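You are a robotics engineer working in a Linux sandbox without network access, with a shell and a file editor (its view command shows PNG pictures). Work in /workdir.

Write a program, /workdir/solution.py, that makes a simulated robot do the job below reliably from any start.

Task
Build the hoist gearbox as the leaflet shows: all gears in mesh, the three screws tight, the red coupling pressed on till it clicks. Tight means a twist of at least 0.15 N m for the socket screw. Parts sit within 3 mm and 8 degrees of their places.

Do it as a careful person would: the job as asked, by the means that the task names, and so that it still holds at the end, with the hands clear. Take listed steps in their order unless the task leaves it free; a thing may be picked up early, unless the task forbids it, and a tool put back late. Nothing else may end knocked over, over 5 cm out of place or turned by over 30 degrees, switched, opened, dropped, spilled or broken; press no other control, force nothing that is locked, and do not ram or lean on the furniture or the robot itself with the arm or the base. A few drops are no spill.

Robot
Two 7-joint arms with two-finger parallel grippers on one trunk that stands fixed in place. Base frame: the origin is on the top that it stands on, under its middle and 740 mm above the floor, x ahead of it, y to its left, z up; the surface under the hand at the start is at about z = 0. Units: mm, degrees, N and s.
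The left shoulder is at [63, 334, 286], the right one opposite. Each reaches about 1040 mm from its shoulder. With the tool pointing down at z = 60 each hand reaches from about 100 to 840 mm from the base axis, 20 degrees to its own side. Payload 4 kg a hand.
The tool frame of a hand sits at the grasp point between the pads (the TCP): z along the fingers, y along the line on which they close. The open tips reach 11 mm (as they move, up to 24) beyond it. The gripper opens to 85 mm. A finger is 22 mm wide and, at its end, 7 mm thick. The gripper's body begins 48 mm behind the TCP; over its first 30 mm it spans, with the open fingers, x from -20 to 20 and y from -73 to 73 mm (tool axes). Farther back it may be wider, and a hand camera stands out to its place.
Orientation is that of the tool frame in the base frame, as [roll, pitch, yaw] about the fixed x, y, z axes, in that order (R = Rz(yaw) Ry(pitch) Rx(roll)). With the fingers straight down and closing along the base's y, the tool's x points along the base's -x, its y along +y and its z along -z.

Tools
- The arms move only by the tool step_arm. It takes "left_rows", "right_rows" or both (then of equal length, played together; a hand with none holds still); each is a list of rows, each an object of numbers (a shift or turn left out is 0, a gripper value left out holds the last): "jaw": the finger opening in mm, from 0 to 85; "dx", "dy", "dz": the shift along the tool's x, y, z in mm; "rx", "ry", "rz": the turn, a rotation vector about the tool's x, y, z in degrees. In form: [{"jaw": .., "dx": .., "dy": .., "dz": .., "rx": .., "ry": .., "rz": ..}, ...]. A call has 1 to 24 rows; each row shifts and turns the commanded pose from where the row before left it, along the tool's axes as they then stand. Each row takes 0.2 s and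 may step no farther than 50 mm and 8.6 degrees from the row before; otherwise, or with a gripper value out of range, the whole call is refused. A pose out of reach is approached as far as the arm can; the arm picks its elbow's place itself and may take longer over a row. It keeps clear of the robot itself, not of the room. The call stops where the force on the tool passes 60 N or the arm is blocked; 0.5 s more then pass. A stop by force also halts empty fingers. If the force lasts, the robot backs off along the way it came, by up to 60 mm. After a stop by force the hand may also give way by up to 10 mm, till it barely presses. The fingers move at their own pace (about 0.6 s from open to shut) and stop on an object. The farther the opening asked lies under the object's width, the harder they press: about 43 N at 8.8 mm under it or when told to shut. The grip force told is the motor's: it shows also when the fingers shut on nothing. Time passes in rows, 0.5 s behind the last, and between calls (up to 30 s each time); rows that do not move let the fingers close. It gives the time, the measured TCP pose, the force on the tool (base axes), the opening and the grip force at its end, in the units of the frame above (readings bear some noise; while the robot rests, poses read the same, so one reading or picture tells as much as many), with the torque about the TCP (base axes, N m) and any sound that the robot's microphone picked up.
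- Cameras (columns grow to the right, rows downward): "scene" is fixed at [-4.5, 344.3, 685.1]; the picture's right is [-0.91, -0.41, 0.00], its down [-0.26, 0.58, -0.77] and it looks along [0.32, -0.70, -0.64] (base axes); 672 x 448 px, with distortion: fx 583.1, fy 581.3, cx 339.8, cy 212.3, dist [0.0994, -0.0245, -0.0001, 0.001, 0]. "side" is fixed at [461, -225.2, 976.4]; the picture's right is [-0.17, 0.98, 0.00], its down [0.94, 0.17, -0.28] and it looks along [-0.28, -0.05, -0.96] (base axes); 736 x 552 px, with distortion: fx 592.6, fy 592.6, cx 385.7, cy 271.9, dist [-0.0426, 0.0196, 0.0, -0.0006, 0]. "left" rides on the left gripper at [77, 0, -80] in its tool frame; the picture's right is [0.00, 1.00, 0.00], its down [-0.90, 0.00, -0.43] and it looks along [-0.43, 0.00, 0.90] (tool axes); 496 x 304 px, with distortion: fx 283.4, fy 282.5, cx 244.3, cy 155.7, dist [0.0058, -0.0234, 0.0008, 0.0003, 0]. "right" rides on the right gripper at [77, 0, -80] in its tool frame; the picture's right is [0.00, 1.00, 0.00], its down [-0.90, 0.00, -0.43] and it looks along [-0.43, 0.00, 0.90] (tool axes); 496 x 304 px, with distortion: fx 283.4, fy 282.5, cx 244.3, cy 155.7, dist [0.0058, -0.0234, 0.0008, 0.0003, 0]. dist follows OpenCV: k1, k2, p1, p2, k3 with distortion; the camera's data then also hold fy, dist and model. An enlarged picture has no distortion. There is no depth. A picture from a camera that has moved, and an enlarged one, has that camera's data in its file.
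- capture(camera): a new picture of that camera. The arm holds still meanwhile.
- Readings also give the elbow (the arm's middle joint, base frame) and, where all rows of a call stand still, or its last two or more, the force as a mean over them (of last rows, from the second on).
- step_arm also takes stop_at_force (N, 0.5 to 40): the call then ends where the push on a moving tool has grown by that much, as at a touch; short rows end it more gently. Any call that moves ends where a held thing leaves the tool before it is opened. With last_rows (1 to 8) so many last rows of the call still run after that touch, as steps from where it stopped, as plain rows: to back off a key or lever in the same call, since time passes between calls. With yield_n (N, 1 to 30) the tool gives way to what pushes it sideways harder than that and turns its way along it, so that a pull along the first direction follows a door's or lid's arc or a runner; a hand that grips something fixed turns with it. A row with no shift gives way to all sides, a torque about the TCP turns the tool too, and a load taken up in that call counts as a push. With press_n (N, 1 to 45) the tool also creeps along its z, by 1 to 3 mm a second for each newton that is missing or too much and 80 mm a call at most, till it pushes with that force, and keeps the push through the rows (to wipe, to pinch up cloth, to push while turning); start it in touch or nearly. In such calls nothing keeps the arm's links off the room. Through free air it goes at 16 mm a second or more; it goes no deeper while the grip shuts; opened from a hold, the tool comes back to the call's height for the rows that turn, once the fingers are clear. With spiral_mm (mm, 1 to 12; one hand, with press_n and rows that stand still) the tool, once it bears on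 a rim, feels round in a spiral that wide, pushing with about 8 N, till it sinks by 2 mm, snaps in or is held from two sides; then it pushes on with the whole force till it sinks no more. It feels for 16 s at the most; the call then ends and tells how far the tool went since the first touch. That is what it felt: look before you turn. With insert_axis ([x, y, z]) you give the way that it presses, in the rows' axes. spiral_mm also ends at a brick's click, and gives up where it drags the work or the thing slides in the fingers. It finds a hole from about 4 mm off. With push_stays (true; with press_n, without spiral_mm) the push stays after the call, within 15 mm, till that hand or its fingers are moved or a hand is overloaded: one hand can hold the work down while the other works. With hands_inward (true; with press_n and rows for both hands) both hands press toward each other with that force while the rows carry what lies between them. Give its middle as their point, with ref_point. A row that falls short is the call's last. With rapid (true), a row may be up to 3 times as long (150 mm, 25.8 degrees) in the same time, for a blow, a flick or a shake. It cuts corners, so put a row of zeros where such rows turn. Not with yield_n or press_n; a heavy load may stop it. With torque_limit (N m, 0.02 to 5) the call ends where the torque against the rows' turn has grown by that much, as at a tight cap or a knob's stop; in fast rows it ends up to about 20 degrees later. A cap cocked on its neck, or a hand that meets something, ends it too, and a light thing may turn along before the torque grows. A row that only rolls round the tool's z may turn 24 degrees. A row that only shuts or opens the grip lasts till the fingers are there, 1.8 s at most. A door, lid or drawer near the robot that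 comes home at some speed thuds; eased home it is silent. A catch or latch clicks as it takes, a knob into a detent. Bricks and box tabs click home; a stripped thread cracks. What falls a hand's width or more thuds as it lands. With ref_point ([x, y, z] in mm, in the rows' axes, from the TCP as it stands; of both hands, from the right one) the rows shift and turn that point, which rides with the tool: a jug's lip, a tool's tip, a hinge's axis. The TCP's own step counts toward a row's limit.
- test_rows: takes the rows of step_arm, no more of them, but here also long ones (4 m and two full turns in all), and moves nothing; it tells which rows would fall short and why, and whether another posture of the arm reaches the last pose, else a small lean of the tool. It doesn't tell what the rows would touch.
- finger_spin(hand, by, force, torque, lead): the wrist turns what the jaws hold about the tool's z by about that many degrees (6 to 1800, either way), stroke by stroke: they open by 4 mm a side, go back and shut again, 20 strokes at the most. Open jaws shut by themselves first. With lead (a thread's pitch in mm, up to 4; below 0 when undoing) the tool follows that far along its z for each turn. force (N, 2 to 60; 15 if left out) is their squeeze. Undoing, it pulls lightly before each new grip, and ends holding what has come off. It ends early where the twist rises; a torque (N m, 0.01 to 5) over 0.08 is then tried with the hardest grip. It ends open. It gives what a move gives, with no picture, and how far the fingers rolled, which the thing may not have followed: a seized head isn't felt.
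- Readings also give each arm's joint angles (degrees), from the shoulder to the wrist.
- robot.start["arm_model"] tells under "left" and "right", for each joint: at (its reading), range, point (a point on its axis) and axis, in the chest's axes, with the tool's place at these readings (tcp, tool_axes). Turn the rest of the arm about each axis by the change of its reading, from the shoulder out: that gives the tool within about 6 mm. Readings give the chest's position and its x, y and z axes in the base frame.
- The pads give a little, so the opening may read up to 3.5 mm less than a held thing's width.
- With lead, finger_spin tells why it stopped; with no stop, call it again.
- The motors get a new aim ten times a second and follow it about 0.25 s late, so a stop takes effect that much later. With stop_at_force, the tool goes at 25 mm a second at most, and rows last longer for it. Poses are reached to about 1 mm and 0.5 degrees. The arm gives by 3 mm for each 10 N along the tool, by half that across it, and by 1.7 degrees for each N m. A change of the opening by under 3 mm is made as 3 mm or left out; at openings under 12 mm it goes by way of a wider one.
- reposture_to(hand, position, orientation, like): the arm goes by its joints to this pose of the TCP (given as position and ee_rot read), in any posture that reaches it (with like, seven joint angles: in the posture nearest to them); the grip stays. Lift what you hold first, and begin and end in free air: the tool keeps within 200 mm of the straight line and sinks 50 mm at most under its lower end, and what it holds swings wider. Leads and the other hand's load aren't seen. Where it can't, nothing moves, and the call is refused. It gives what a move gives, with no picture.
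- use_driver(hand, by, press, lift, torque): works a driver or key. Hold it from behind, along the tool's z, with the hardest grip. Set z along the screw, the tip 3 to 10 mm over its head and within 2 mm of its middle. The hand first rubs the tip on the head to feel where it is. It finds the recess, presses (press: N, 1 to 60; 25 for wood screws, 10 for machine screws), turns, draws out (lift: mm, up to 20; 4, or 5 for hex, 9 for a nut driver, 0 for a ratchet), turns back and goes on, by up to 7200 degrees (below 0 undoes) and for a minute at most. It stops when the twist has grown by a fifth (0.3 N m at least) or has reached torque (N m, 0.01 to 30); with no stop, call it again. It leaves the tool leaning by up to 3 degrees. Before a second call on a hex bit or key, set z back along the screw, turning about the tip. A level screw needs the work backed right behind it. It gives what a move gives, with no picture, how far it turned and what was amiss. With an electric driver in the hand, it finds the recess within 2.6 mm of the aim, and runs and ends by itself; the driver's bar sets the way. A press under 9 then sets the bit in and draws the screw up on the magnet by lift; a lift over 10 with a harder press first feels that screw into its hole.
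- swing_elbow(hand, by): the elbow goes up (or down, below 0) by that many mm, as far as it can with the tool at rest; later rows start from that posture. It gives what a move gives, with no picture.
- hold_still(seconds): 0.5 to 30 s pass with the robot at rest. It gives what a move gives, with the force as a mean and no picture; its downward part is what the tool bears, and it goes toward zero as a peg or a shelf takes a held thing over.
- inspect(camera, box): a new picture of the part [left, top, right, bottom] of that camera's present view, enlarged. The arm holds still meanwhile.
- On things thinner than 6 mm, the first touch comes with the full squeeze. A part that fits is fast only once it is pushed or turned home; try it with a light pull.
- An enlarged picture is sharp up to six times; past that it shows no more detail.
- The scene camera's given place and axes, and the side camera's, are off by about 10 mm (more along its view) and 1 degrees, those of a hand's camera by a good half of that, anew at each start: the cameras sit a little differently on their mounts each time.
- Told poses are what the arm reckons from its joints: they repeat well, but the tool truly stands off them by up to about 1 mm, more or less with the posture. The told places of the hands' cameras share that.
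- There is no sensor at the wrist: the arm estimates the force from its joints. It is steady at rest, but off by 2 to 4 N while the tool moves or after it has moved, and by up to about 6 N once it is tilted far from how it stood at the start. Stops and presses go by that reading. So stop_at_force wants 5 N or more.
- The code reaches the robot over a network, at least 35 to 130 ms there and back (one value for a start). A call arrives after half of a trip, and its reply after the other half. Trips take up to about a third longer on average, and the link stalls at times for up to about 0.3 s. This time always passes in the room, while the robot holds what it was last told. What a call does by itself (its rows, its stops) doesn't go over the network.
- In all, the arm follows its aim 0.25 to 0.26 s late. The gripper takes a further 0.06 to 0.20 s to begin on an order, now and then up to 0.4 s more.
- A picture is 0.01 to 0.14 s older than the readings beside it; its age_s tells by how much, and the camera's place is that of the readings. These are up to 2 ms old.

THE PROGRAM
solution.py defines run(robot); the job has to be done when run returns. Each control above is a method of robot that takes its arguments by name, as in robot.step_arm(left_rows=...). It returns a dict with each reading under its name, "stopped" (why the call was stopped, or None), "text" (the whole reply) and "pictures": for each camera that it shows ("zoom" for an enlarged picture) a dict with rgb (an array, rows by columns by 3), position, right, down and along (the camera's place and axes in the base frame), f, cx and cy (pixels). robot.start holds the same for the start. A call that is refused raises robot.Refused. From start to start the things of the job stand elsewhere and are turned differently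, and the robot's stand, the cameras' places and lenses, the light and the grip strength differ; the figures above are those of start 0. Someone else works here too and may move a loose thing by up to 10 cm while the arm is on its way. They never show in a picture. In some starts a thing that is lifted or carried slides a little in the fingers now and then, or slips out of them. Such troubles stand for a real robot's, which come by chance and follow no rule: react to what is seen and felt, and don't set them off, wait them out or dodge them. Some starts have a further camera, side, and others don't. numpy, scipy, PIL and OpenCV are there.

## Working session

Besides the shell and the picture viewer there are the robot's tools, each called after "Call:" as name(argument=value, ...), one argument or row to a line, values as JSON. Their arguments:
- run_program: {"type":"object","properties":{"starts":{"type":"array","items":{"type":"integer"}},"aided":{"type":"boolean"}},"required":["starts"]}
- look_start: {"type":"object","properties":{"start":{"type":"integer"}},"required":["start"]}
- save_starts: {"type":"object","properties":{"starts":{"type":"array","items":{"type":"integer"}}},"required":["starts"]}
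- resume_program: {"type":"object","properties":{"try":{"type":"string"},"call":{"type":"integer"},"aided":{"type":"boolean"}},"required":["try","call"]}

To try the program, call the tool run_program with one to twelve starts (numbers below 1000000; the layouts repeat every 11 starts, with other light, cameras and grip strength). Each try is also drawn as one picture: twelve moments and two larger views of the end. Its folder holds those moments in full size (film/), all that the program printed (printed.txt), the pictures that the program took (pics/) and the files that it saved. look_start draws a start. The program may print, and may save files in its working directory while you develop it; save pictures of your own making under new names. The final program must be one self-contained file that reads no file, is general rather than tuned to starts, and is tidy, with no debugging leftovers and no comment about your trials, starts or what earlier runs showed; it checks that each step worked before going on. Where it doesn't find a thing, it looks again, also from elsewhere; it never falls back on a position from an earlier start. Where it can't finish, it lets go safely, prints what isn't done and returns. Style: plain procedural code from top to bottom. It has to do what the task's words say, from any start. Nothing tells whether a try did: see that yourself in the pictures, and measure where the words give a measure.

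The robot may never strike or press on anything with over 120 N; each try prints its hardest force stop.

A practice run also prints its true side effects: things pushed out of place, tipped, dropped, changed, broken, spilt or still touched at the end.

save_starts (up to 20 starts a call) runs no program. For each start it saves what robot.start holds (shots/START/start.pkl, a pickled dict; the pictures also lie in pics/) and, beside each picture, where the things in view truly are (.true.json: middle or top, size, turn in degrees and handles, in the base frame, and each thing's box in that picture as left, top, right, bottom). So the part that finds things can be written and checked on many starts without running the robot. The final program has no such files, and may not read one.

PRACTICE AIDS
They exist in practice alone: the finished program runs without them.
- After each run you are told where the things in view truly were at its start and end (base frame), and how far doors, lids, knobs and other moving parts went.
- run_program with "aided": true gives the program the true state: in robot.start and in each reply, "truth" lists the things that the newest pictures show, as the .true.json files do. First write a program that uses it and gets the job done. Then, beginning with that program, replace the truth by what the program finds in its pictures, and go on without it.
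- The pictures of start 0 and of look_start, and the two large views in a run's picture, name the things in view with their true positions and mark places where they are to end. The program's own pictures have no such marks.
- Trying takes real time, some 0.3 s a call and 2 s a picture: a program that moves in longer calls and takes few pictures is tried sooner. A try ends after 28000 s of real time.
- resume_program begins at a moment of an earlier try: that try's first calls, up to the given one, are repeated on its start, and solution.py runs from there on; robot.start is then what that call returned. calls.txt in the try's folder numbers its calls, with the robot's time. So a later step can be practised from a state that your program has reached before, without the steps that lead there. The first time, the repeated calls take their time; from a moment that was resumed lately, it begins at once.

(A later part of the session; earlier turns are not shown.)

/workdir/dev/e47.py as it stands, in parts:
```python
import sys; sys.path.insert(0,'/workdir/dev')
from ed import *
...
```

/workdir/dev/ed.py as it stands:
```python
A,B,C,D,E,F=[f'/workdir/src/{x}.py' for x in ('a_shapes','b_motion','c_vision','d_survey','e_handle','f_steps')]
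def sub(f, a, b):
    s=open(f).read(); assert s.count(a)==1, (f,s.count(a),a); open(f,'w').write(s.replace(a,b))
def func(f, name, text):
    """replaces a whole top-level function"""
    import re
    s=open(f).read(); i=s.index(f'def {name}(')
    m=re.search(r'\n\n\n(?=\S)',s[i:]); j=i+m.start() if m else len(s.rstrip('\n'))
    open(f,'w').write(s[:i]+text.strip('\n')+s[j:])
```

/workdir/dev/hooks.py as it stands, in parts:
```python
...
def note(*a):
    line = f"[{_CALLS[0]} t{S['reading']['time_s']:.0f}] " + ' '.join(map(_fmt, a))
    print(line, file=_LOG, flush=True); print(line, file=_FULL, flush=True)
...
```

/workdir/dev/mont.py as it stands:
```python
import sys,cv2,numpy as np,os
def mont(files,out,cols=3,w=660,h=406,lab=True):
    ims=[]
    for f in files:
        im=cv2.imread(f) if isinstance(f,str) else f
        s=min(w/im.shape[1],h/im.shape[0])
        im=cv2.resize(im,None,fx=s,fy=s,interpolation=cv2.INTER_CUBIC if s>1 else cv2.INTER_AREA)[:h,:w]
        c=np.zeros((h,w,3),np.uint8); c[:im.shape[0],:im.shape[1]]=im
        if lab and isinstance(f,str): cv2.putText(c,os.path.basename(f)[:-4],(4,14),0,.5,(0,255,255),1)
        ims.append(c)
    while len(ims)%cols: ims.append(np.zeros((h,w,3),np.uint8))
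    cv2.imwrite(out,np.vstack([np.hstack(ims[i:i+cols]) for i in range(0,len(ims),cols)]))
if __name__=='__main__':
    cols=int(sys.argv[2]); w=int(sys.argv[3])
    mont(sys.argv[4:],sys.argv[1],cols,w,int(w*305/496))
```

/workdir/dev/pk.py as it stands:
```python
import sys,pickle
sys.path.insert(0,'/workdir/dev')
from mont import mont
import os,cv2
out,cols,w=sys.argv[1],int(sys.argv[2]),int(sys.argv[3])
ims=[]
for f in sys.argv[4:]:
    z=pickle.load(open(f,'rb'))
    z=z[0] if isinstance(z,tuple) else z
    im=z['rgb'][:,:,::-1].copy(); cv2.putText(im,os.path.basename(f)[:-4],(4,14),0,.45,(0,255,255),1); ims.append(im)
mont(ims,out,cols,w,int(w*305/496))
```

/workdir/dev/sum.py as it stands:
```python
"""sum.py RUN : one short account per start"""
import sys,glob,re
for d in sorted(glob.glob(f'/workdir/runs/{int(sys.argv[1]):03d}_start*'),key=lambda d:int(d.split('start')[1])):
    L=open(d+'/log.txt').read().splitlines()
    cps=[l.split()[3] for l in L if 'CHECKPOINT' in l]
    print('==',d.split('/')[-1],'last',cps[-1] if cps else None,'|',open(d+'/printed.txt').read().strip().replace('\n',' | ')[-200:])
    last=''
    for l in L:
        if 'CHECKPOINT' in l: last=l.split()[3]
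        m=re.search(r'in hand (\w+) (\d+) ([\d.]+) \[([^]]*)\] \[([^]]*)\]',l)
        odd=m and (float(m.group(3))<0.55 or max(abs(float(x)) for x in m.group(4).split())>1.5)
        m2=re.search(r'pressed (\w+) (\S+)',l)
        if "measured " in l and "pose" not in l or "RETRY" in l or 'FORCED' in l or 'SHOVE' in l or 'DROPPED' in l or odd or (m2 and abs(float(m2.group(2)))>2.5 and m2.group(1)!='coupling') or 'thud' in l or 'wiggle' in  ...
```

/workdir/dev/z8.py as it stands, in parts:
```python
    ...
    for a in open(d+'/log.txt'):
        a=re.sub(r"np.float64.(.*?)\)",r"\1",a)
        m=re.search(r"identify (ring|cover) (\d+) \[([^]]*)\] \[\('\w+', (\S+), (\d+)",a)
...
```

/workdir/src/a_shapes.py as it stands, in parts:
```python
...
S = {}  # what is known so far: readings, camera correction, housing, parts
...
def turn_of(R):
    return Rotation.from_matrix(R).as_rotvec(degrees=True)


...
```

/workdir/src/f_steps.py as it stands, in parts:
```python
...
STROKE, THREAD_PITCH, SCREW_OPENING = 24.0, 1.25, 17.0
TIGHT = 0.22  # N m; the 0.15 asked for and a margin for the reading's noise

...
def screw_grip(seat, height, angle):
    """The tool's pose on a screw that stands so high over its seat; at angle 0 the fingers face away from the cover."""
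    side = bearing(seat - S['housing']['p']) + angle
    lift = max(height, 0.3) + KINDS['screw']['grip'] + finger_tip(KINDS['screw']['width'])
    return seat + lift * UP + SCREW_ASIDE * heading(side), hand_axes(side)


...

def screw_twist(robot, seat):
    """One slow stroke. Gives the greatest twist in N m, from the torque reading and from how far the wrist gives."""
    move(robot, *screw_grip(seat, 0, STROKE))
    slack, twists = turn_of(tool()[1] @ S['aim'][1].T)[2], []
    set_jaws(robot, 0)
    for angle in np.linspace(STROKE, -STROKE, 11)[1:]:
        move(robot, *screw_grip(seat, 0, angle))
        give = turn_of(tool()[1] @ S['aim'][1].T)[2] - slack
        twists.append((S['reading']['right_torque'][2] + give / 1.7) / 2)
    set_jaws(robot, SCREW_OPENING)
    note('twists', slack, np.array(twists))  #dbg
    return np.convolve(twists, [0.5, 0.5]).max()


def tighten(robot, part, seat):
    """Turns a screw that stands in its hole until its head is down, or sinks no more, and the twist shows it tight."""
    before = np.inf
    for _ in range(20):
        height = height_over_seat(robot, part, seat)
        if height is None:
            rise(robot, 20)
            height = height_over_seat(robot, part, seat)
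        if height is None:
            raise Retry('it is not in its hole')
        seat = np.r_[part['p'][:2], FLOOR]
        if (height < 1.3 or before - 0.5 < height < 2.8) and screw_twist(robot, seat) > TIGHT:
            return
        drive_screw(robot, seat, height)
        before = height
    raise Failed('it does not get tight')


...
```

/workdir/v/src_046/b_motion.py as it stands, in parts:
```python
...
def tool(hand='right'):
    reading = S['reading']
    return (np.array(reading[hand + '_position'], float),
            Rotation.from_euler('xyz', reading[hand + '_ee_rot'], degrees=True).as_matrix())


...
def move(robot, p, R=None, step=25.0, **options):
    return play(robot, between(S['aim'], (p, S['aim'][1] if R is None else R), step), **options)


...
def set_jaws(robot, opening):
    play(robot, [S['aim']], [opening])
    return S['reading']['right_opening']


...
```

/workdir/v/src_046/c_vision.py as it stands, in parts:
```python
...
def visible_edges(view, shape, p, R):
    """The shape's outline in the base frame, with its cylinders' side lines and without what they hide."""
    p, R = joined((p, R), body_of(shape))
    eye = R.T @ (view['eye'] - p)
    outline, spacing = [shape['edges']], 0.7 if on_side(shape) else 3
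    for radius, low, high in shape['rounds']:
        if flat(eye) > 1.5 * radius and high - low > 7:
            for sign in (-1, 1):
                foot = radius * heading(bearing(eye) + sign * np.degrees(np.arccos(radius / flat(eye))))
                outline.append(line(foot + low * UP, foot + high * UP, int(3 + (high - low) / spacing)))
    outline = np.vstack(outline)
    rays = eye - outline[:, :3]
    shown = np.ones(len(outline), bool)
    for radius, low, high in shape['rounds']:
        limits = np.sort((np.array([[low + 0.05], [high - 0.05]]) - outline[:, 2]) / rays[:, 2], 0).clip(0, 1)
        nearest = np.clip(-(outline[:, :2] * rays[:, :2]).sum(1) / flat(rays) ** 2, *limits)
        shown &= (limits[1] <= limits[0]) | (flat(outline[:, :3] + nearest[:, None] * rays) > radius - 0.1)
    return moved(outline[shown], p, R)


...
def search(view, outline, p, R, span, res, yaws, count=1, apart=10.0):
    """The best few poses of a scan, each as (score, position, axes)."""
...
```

```bash
cd /workdir; python3 dev/sum.py 46 | cut -c1-120 | awk '/^==/{n=0} {n++; if (n<=13) print}'
```

```text
== 046_start1093 last coupling1 | The gearbox is built. | 1302 46
== 046_start2094 last drop480.3 | Stopped: a planet was not found. Not fitted: planet, sun, cover, screw, coupling | 335
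     bush4 [186 t294] RETRY it is no longer where it was
     bush4 [233 t358] measured ring 84 1.02 [ 412.34 -507.87   -0.8 ] -4.78 0.00
     planet1 [306 t480] RETRY it slipped out of the fingers
     planet1 [306 t480] DROPPED planet [238.7 -61.2  95.1]
     drop480.3 [353 t590] measured planet~0 118 0.24 [ 269.25 -152.85   52.35] -86.18 11.23
     drop480.3 [357 t617] measured planet~0 120 0.31 [ 206.85 -142.01   30.28] 59.40 0.19
     drop480.3 [361 t642] measured planet 122 0.16 [465.41 -69.75  12.51] -54.97 73.14
     drop480.3 [365 t668] measured planet~0 124 0.36 [ 450.96 -101.22    0.15] 0.08 0.00
     drop480.3 [392 t753] measured planet~0 135 0.28 [ 295.51 -136.58   46.38] 26.83 25.97
     drop480.3 [396 t779] measured planet~0 137 0.38 [ 250.17 -565.42   11.  ] -89.74 3.57
     drop480.3 [396 t779] RETRY a planet was not found
     drop480.3 [440 t890] measured planet~0 158 0.20 [ 236.31 -161.6    19.08] 61.18 8.51
== 046_start3095 last coupling1 | The gearbox is built. | 1697 117
     survey [73 t114] RETRY it is no longer where it was
     survey [122 t185] measured bush 76 0.90 [115.51 -96.96   0.12] 2.38 0.00
     cover1 [459 t789] in hand screw 122 0.68 [ 1.57  0.65 -0.01] [-0.01  0.11 -0.  ]
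     screw1 [534 t994] in hand screw 128 0.82 [2.73 0.29 0.  ] [-0.03  0.03  0.  ]
     screw1 [534 t994] RETRY it has slid in the fingers
     screw1 [555 t1041] measured screw 135 0.84 [394.32 -75.46  10.  ] -0.32 0.00
     screw3 [671 t1409] RETRY it slipped out of the fingers
     screw3 [671 t1409] DROPPED coupling [ 335.1 -329.3   53.7]
     drop1408.6 [680 t1447] measured coupling 150 0.77 [ 293.81 -354.53   -0.24] -60.76 0.00
== 046_start4096 last coupling1 | The gearbox is built. | 1345 69
     ring1 [221 t339] RETRY it slipped out of the fingers
     ring1 [221 t339] DROPPED planet [  84.7 -119.5   82.1]
     drop338.8 [265 t407] measured planet 95 1.02 [  81.06 -125.1     0.04] -8.27 0.00
== 046_start5097 last coupling1 | The gearbox is built. | 1195 46
     screw1 [422 t749] wiggle 1.00 [172.08 -91.49  31.6 ] [-0.9, 0.0, 6.0]
     screw1 [424 t754] wiggle 1.50 [171.96 -91.96  31.86] [0.1, -1.1, 5.0]
     screw1 [426 t758] wiggle 2.00 [172.69 -89.98  25.4 ] [2.1, 1.2, 5.1]
== 046_start6098 last coupling1 | The gearbox is built. | 1488 49
== 046_start7099 last coupling1 | The gearbox is built. | 1286 66
     planet2 [298 t461] RETRY it slipped out of the fingers
     planet2 [298 t461] DROPPED planet [ 320.6 -394.9   96.3]
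     drop460.9 [335 t521] measured planet 93 0.96 [ 313.76 -401.52   -0.1 ] -11.52 0.00
     cover1 [414 t650] in hand screw 106 0.93 [-0.44  1.58 -0.  ] [0.03 0.09 0.  ]
== 046_start8100 last coupling1 | The gearbox is built. | 1306 47
== 046_start9101 last coupling1 | The gearbox is built. | 1962 264
     bush3 [182 t294] RETRY it slipped out of the fingers
     bush3 [182 t294] DROPPED bush [ 287.2 -477.6  101.9]
     drop294.1 [224 t357] measured bush 82 0.98 [ 309.47 -501.78   -0.04] -0.23 0.00
     ring1 [271 t441] in hand planet 90 0.21 [ 3.16  1.68 -0.56] [-1.03 -0.02 -5.75]
     planet1 [308 t497] RETRY it slipped out of the fingers
     planet1 [308 t497] DROPPED planet [ 214.3 -241.6   87.1]
     drop496.8 [346 t561] measured planet 118 1.06 [ 212.48 -248.82   -0.2 ] -10.85 0.00
     planet2 [418 t699] in hand planet 127 0.33 [ 1.96 -0.01  0.16] [-0.01  0.1   0.77]
     planet2 [418 t699] RETRY it has slid in the fingers
     planet2 [456 t757] measured planet 145 1.06 [ 321.07 -401.17   -0.17] -10.02 0.00
     screw1 [606 t1116] in hand screw 163 0.70 [2.31 0.15 0.  ] [-0.01  0.04  0.  ]
     screw1 [606 t1116] RETRY it has slid in the fingers
== 046_start10102 last drop475.0 |    limits = np.sort((np.array([[low + 0.05], [high - 0.05]]) - outline[:, 2]) / rays[
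     planet2 [305 t475] RETRY it slipped out of the fingers
     planet2 [305 t475] DROPPED planet [ 265.7 -154.5   95. ]
     drop475.0    #306 heard: thud, thud
     drop475.0    #307 heard: thud
     drop475.0 [342 t570] measured planet~0 95 0.24 [ 225.96 -148.92    4.56] -25.13 17.32
     drop475.0 [346 t596] measured planet~0 97 0.36 [ 206.22 -113.22   15.04] 30.17 9.97
     drop475.0 [352 t645] measured planet~0 100 0.28 [ 296.21 -136.3    46.68] 22.60 32.02
     drop475.0 [356 t671] measured planet~0 102 0.38 [452.22 -97.32   8.84] 0.01 12.90
     drop475.0 [360 t697] measured planet~0 104 0.27 [452.75 -51.65   7.88] 0.63 1.78
     drop475.0 [384 t789] measured planet~0 116 0.44 [452.31 -97.7    0.  ] -0.66 0.00
     drop475.0 [388 t816] measured planet~0 118 0.35 [ 224.74 -550.73   -0.12] -1.16 11.55
     drop475.0 [388 t816] RETRY a planet was not found
== 046_start11103 last coupling1 | The gearbox is built. | 1603 208
     ring1 [219 t346] RETRY it slipped out of the fingers
     ring1 [219 t346] DROPPED planet [ 320.7 -399.7   92.9]
     drop346.2 [256 t405] measured planet 81 1.06 [ 321.21 -401.08   -0.08] 6.58 0.00
     planet2 [334 t558] RETRY it slipped out of the fingers
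     planet2 [334 t558] DROPPED planet [ 206.8 -390.5   94.4]
     drop557.8 [367 t618] measured planet 109 1.06 [ 188.69 -394.69   -0.13] 10.00 0.00
     sun1 [442 t744] RETRY it slipped out of the fingers
     sun1 [442 t744] DROPPED cover [ 353.2 -222.1  155. ]
     drop744.1 [467 t808] measured cover 133 0.87 [ 382.29 -258.43   -0.11] -2.98 0.00
== 046_start12104 last coupling1 | The gearbox is built. | 1627 130
     bush4 [203 t314] in hand ring 62 0.34 [ 2.59  0.39 -0.01] [-0.03 -0.    1.06]
     bush4 [203 t314] RETRY it has slid in the fingers
     bush4 [255 t402] measured ring 86 1.05 [ 386.49 -458.14   -0.76] 3.82 0.00
     ring1 [312 t504] pressed planet 3.14
     planet2 [384 t634] in hand planet 103 0.36 [ 1.77 -0.05  0.11] [0.01 0.06 0.37]
     planet2 [384 t634] RETRY it has slid in the fingers
     planet2 [428 t711] measured planet 122 1.06 [ 322.34 -400.23   -0.02] -10.23 0.00
     planet3 [472 t787] in hand sun 129 0.64 [ 2.65  0.43 -0.05] [0.03 0.1  2.56]
     planet3 [472 t787] RETRY it has slid in the fingers
     planet3 [511 t870] measured sun 144 0.88 [ 321.49 -400.34   -0.15] 7.00 0.00
     screw1 [606 t1109] in hand screw 157 0.72 [ 2.79 -0.13  0.01] [-0.    0.04  0.  ]
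     screw1 [606 t1109] RETRY it has slid in the fingers
```

```bash
cd /workdir; cat > dev/z10.py <<'EOF'
import glob,re,numpy as np
rows=[]
for d in sorted(glob.glob('runs/04[0-9]*')+glob.glob('runs/03[3-9]*')):
    try: L=open(d+'/full.txt').read().splitlines()
    except: continue
    h=None
    for i,l in enumerate(L):
        m=re.search(r'seated screw \d+ \S+ \[([^]]*)\]',l)
        if m: h=float(m.group(1).split()[2])
        m=re.search(r'twists (\S+) \[([^]]*)\]',l)
        if m:
            t=np.array(m.group(2).split(),float)+float(m.group(1))/3.4
            o=[float(re.search(r' o([\d.]+)',x).group(1)) for x in L[i-11:i-1]]
            T=np.array([float(re.search(r'T\[[^,]*,[^,]*, ([^]]*)\]',x).group(1)) for x in L[i-11:i-1]])
            g=2*t-T
            rows.append((h,np.convolve(t,[.5,.5],'valid').max(),t.max(),t.mean(),t.std(),np.ptp(o),T.mean(),T.std(),g.mean(),g.std(),d))
a=np.array([r[:-1] for r in rows]); print(len(a))
np.set_printoptions(precision=2,suppress=True,linewidth=170)
st=(a[:,0]<1.5)&(a[:,5]>0.1)
for nm,m in (('stalled',st),('free',a[:,0]>1.5)):
    print(nm,m.sum())
    for j,k in enumerate('h peak2 peak mean std ptp Tmean Tstd gmean gstd'.split()): print('  ',k,np.percentile(a[m,j],[0,2,10,50,90,98,100]))
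for r in rows:
    if r[0]<1.5 and r[5]<0.1: print(np.array(r[:-1]),r[-1])
EOF
python3 dev/z10.py; awk '{n=$1; gsub(/[#\[]/,"",n); if (n+0>=412 && n+0<=421 || n+0>=452 && n+0<=456|| n+0>=465 && n+0<=470) print}' runs/046_start5097/full.txt | cut -c1-200; n=$(grep "CHECKPOINT screw2" runs/046_start1093/log.txt | awk '{print $NF}'); grep "#$((n-2)) \|#$((n-12)) " runs/046_start1093/full.txt | cut -c1-200
```

```text
339
stalled 277
   h [-0.83 -0.56 -0.29  0.19  0.74  1.15  1.25]
   peak2 [0.12 0.17 0.24 0.36 0.5  0.55 0.63]
   peak [0.17 0.22 0.28 0.4  0.53 0.6  0.66]
   mean [-0.01  0.01  0.06  0.17  0.27  0.33  0.39]
   std [0.04 0.06 0.12 0.17 0.21 0.23 0.26]
   ptp [ 0.3  0.3  1.2  1.7  2.1  2.2 13.1]
   Tmean [-0.17 -0.07  0.01  0.13  0.26  0.34  0.38]
   Tstd [0.04 0.07 0.11 0.16 0.21 0.23 0.26]
   gmean [-0.04  0.01  0.06  0.21  0.32  0.42  0.5 ]
   gstd [0.06 0.08 0.14 0.19 0.24 0.27 0.3 ]
free 61
   h [1.65 1.95 2.22 2.51 2.74 2.8  2.8 ]
   peak2 [-0.05 -0.05 -0.01  0.07  0.16  0.19  0.3 ]
   peak [-0.04 -0.03  0.01  0.1   0.18  0.24  0.35]
   mean [-0.14 -0.11 -0.05  0.01  0.11  0.15  0.28]
   std [0.02 0.03 0.03 0.05 0.06 0.07 0.08]
   ptp [0.  0.  0.  0.  0.  0.  1.2]
   Tmean [-0.15 -0.14 -0.09  0.01  0.13  0.19  0.27]
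   Tstd [0.02 0.02 0.04 0.06 0.09 0.11 0.12]
   gmean [-0.14 -0.13 -0.1   0.04  0.13  0.21  0.41]
   gstd [0.03 0.04 0.05 0.07 0.09 0.09 0.1 ]
[-0.02  0.5   0.5   0.46  0.04  0.    0.27  0.05  0.66  0.05] runs/046_start5097
   #412 [400.5, -72.3, 51.6] [179.9, 0.0, 40.0] F[1.1, -1.6, -1.4] T[0.14, 0.05, 0.22] o13.1 g46.0 j[33, 37, -6, 109, 6, 34, -3]  
[412 t727] grip screw lean 0.00 twist 2.83 off [ 0.11  0.25 -0.4 ] [-0.03  0.27 -0.2 ] 13.10
   #413 [400.8, -71.4, 63.5] [179.9, 0.0, 40.0] F[0.0, -0.9, -0.7] T[0.3, -0.07, 0.0] o13.1 g45.9 j[33, 36, -6, 109, 6, 36, -3]  
   #414 [181.2, -91.2, 141.1] [-179.9, 0.0, 165.7] F[-1.6, -0.7, -1.5] T[0.23, -0.22, 0.14] o13.1 g45.8 j[25, 15, -44, 131, 17, 39, 84]  
   #415 [164.8, -92.5, 141.4] [180.0, -0.1, -179.7] F[0.6, -1.7, -0.2] T[0.3, 0.28, 0.13] o13.1 g45.5 j[24, 15, -49, 132, 18, 39, 94]  
[416 t734] in hand screw 89 0.87 [-0.79  0.65  0.  ] [0.03 0.03 0.  ]
   #417 [163.8, -92.9, 82.5] [180.0, 0.0, -179.7] F[-1.2, 0.0, -0.4] T[0.17, -0.06, 0.35] o13.1 g46.1 j[37, 24, -37, 137, 33, 27, 78] {'stop_at_force': 14} 
   #418 [164.8, -92.7, 76.8] [-179.9, 0.0, -179.7] F[-0.9, -1.3, 0.1] T[0.26, -0.08, 0.43] o13.1 g46.6 j[38, 25, -35, 138, 35, 26, 77] {'stop_at_force': 14} 
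[418 t739] over [ 0.02 -0.26  0.11] [-0.23  0.03 -0.07]
   #419 [165.4, -92.4, 73.3] [180.0, 0.0, -179.7] F[0.1, -0.5, 1.9] T[0.15, 0.02, 0.29] o13.1 g46.3 j[39, 26, -34, 138, 36, 25, 76] {'stop_at_force': 8} stopped in row 4 (right hand): the force on the
[419 t740] push 8 True [172.65 -91.71  31.61] [0.1, -0.5, 1.9]
   #420 [164.9, -92.2, 73.3] [179.8, 0.3, -179.4] F[-0.2, -1.3, 6.9] T[0.01, -0.1, 0.22] o13.1 g45.3 j[40, 26, -34, 138, 36, 24, 76] {'press_n': 7} 
[420 t744] wiggle 0.50 [172.37 -91.32  31.65] [-0.2, -1.3, 6.9]
   #421 [164.7, -92.5, 73.3] [179.6, 0.4, -179.3] F[-0.6, -0.3, 0.7] T[0.14, -0.1, 0.35] o13.1 g45.7 j[40, 25, -34, 138, 37, 24, 76] {'stop_at_force': 8} stopped in row 2 (right hand): the force on th
[421 t745] push 8 True [172.24 -91.46  31.67] [-0.6, -0.3, 0.7]
   #452 [165.0, -87.6, 57.5] [-179.5, -0.4, 157.1] F[-0.8, -0.3, -1.1] T[0.15, -0.21, 0.37] o16.7 g0.0 j[45, 28, -27, 138, 35, 21, 54]  
[453 t899] seated screw 92 0.96 [ 0.03  0.07 -0.02] [  0.08  -0.02 117.5 ]
   #454 [166.4, -95.5, 58.4] [-179.7, -0.2, -155.7] F[0.3, -0.3, 1.3] T[0.13, -0.01, 0.22] o16.7 g0.2 j[35, 31, -40, 139, 49, 26, 87]  
   #455 [165.2, -93.5, 58.9] [-179.9, -0.5, -155.6] F[-0.9, 3.0, 2.2] T[0.15, 0.04, 0.17] o11.5 g45.6 j[35, 31, -40, 138, 49, 26, 87]  
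   #456 [164.9, -93.0, 58.9] [-179.9, -0.4, -160.2] F[-2.2, 0.8, 2.0] T[0.24, -0.15, 0.24] o11.5 g46.2 j[36, 30, -39, 138, 48, 25, 84]  
   #465 [165.1, -87.5, 59.0] [-179.8, -0.2, 156.7] F[-0.9, 1.3, 1.5] T[0.21, -0.07, 0.16] o11.5 g45.9 j[45, 28, -28, 138, 36, 21, 53]  
   #466 [165.1, -87.6, 58.9] [-179.8, -0.2, 156.7] F[-0.2, -1.8, -1.5] T[0.22, -0.03, 0.22] o17.6 g0.1 j[45, 28, -28, 138, 36, 21, 53]  
[466 t911] twists 0.82 [0.21 0.16 0.24 0.26 0.26 0.15 0.25 0.23 0.26 0.2 ]
   #467 [166.6, -89.3, 93.0] [-179.4, -0.1, 156.3] F[0.1, -1.2, -2.3] T[0.35, 0.09, 0.1] o17.6 g0.1 j[36, 23, -37, 135, 28, 30, 60]  
[467 t912] CHECKPOINT screw2 call 467
   #468 [400.3, -110.5, 123.5] [179.8, 0.6, 30.7] F[-1.0, -0.3, -1.6] T[0.14, -0.2, 0.25] o21.6 g0.1 j[29, 27, -5, 109, 4, 44, -6]  
   #469 [400.2, -110.6, 81.0] [179.6, 0.5, 30.9] F[0.5, -0.8, -1.0] T[0.22, 0.02, 0.21] o21.6 g0.0 j[30, 32, -5, 112, 5, 37, -6] {'stop_at_force': 14} 
   #470 [400.7, -112.7, 82.6] [-179.9, -0.1, 29.9] F[-1.8, -0.2, -0.1] T[0.12, -0.18, 0.19] o21.6 g0.0 j[29, 31, -5, 112, 4, 36, -6]  
   #474 [166.4, -92.6, 58.1] [179.9, -0.1, -156.2] F[1.7, 1.7, 0.1] T[-0.1, 0.5, 0.02] o12.7 g44.5 j[36, 30, -38, 139, 48, 24, 88]  
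   #484 [166.1, -87.8, 58.9] [179.9, 0.0, 156.6] F[0.1, 1.0, 4.8] T[0.03, 0.25, 0.32] o12.0 g44.4 j[46, 27, -26, 138, 35, 20, 54]  
```

```bash
cd /workdir; cat > dev/e48.py <<'EOF'
import sys; sys.path.insert(0,'/workdir/dev')
from ed import *
sub(F,"TIGHT = 0.22 ","TIGHT = 0.2 ")
func(F,'screw_twist','''
def screw_twist(robot, seat):
    """Gives the greatest twist in N m in one slow stroke, beyond that in a stroke with open fingers.
    It is read from the torque and from how far the wrist gives."""
    twists = {SCREW_OPENING: [], 0: []}
    for opening, readings in twists.items():
        move(robot, *screw_grip(seat, 0, STROKE))
        set_jaws(robot, opening)
        for angle in np.linspace(STROKE, -STROKE, 11)[1:]:
            move(robot, *screw_grip(seat, 0, angle))
            readings.append((S['reading']['right_torque'][2] + turn_of(tool()[1] @ S['aim'][1].T)[2] / 1.7) / 2)
    set_jaws(robot, SCREW_OPENING)
    note('twists', np.mean(twists[SCREW_OPENING]), np.array(twists[0]) - np.mean(twists[SCREW_OPENING]))  #dbg
    return np.convolve(twists[0], [0.5, 0.5], 'valid').max() - np.mean(twists[SCREW_OPENING])
''')
sub(F,"(height < 1.3 or before - 0.5 < height < 2.8) and","before - 0.5 < height < 2.8 and")
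sub(F,"until its head is down, or sinks no more, and the twist shows it tight","until its head is down and sinks no more, and the twist shows it tight")
sub(C,"/ rays[:, 2], 0).clip(0, 1)","/ rays[:, 2], 0).clip(0, 1)")
sub(C,"    rays = eye - outline[:, :3]\n","    rays = eye - outline[:, :3] + 1e-9\n")
EOF
python3 dev/e48.py; grep "identify" runs/046_start2094/log.txt | sed 's/np.float64//g' | awk '{x=$0; sub(/.*planet [0-9]+ \[/,"",x); split(x,a," "); if (a[1]>200 && a[1]<290 && a[2]>-110 && a[2]<-30) print}' | cut -c1-190; grep -n "RETRY" runs/046_start2094/log.txt | head -3
```

```text
[349 t548] identify planet 116 [255.43 -90.76  28.  ] [('planet~0', 0.49, 19), ('planet~0', 0.47, 33), ('planet~0', 0.47, 12), ('planet~0', 0.47, 13)]
[388 t712] identify planet 133 [255.43 -90.76  28.  ] [('planet~0', 0.51, 25), ('planet~0', 0.49, 29), ('planet~0', 0.48, 19), ('planet~0', 0.46, 18)]
[434 t839] identify planet 156 [255.43 -90.76  28.  ] [('planet~0', 0.58, 16), ('planet~0', 0.57, 16), ('planet~0', 0.51, 16), ('planet~0', 0.46, 16)]
[492 t1086] identify planet 175 [255.43 -90.76  28.  ] [('planet~0', 0.58, 16), ('planet~0', 0.57, 16), ('planet~0', 0.5, 17), ('planet~0', 0.48, 17)]
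[534 t1180] identify planet 197 [255.43 -90.76  28.  ] [('planet~0', 0.57, 16), ('planet~0', 0.47, 14), ('planet~0', 0.47, 16), ('planet', 0.4, 29)]
[572 t1341] identify planet 214 [255.43 -90.76  28.  ] [('planet~0', 0.54, 33), ('planet~0', 0.54, 16), ('planet~0', 0.53, 14), ('planet~0', 0.5, 13)]
[606 t1409] identify planet 234 [255.43 -90.76  28.  ] [('planet~0', 0.65, 33), ('planet~0', 0.57, 10), ('planet~0', 0.5, 16), ('planet~0', 0.43, 2)]
[645 t1586] identify planet 251 [255.43 -90.76  28.  ] [('planet~0', 0.62, 30), ('planet~0', 0.55, 12), ('planet~0', 0.52, 16), ('planet~0', 0.45, 1)]
[689 t1684] identify planet 272 [255.43 -90.76  28.  ] [('planet~0', 0.51, 15), ('planet~0', 0.48, 1), ('planet~0', 0.48, 31), ('planet~0', 0.45, 1)]
[727 t1841] identify planet 289 [255.43 -90.76  28.  ] [('planet~0', 0.53, 27), ('planet~0', 0.48, 16), ('planet', 0.46, 15), ('planet', 0.45, 33)]
[797 t2081] identify planet 319 [255.43 -90.76  28.  ] [('planet~0', 0.51, 30), ('planet~0', 0.47, 3), ('planet~0', 0.45, 4), ('planet~0', 0.44, 12)]
[885 t2444] identify planet 360 [255.43 -90.76  28.  ] [('planet~0', 0.59, 16), ('planet~0', 0.58, 17), ('planet~0', 0.53, 17), ('planet~0', 0.46, 17)]
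[930 t2608] identify planet 374 [255.43 -90.76  28.  ] [('planet~0', 0.6, 17), ('planet~0', 0.57, 16), ('planet~0', 0.55, 17), ('planet~0', 0.53, 4)]
[996 t2840] identify planet 402 [255.43 -90.76  28.  ] [('planet~0', 0.55, 16), ('planet~0', 0.46, 16), ('planet~0', 0.42, 13), ('planet', 0.4, 47)]
[1025 t2967] identify planet 416 [255.43 -90.76  28.  ] [('planet~0', 0.58, 34), ('planet~0', 0.57, 10), ('planet~0', 0.55, 16), ('planet~0', 0.49, 31)]
69:[186 t294] RETRY it is no longer where it was
114:[306 t480] RETRY it slipped out of the fingers
143:[396 t779] RETRY a planet was not found
```

```bash
cd /workdir; d=runs/046_start2094; python3 dev/pk.py v/m.png 3 600 $d/v116.pkl $d/v156.pkl $d/v197.pkl $d/v234.pkl $d/v272.pkl $d/v289.pkl; sed -n 114,143p $d/log.txt | sed 's/np.float64//g' | cut -c1-150
```

```text
[306 t480] RETRY it slipped out of the fingers
[306 t480] DROPPED planet [238.7 -61.2  95.1]
[306 t480] CHECKPOINT drop480.3 call 306
[310 t485] seated planet 95 0.17 [-0.32  0.18 -0.47] [0.02 0.07 4.95]
[314 t488] examine sun 97 0.25 [219.5  -25.23   0.01] -15.56 True
[315 t488] examine screw 98 0.21 [230.6  -77.46  10.  ] 0.00 True
[318 t495] examine planet 100 0.93 [ 203.76 -388.7    -0.22] -13.95 True
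[319 t495] examine coupling 101 0.68 [ 149.97 -469.13   -0.16] 2.33 True
[320 t495] examine sun 102 0.84 [ 207.28 -498.91   -0.13] -17.27 True
[323 t501] examine screw 104 0.13 [ 210.84 -389.04   10.  ] 0.00 True
[326 t505] examine screw 106 0.24 [175.52 -93.65   9.98] -0.00 False
[338 t534] examine cover 110 0.77 [ 390.86 -270.58   -0.1 ] 0.01 True
[339 t534] examine screw 111 0.66 [ 395.5  -115.52   10.01] 0.00 True
[340 t534] examine screw 112 0.78 [395.43 -75.47  10.01] -0.00 True
[341 t534] examine screw 113 0.81 [395.43 -35.5   10.  ] 0.00 True
[349 t548] identify planet 116 [255.43 -90.76  28.  ] [('planet~0', 0.49, 19), ('planet~0', 0.47, 33), ('planet~0', 0.47, 12), ('planet~0', 0.47, 13)]
[351 t570] identify planet 117 [ 280.28 -150.07   46.55] [('planet~0', 0.5, 9), ('planet~0', 0.43, 29), ('planet~0', 0.36, 32), ('planet~0', 0.36, 32)
[353 t590] measured planet~0 118 0.24 [ 269.25 -152.85   52.35] -86.18 11.23
[355 t597] identify planet 119 [ 226.25 -144.57   32.79] [('planet~0', 0.52, 4), ('planet~0', 0.41, 13), ('planet~0', 0.36, 11), ('planet', 0.35, 30)]
[357 t617] measured planet~0 120 0.31 [ 206.85 -142.01   30.28] 59.40 0.19
[359 t623] identify planet 121 [443.33 -75.48  10.  ] [('planet~0', 0.86, 1), ('planet~0', 0.71, 1), ('planet~0', 0.64, 3), ('planet~0', 0.52, 15)]
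[361 t642] measured planet 122 0.16 [465.41 -69.75  12.51] -54.97 73.14
[363 t648] identify planet 123 [ 458.44 -117.26   10.  ] [('planet~0', 0.77, 4), ('planet~0', 0.64, 4), ('planet~0', 0.57, 2), ('planet~0', 0.54, 35)]
[365 t668] measured planet~0 124 0.36 [ 450.96 -101.22    0.15] 0.08 0.00
[388 t712] identify planet 133 [255.43 -90.76  28.  ] [('planet~0', 0.51, 25), ('planet~0', 0.49, 29), ('planet~0', 0.48, 19), ('planet~0', 0.46, 18)]
[390 t734] identify planet 134 [ 288.78 -134.71   59.17] [('planet~0', 0.53, 25), ('planet~0', 0.52, 14), ('planet~0', 0.37, 5), ('planet~0', 0.35, 28
[392 t753] measured planet~0 135 0.28 [ 295.51 -136.58   46.38] 26.83 25.97
[394 t758] identify planet 136 [ 227.36 -576.63   10.  ] [('planet~0', 0.67, 4), ('planet~0', 0.65, 4), ('planet~0', 0.55, 4), ('planet~0', 0.52, 4)]
[396 t779] measured planet~0 137 0.38 [ 250.17 -565.42   11.  ] -89.74 3.57
[396 t779] RETRY a planet was not found
```

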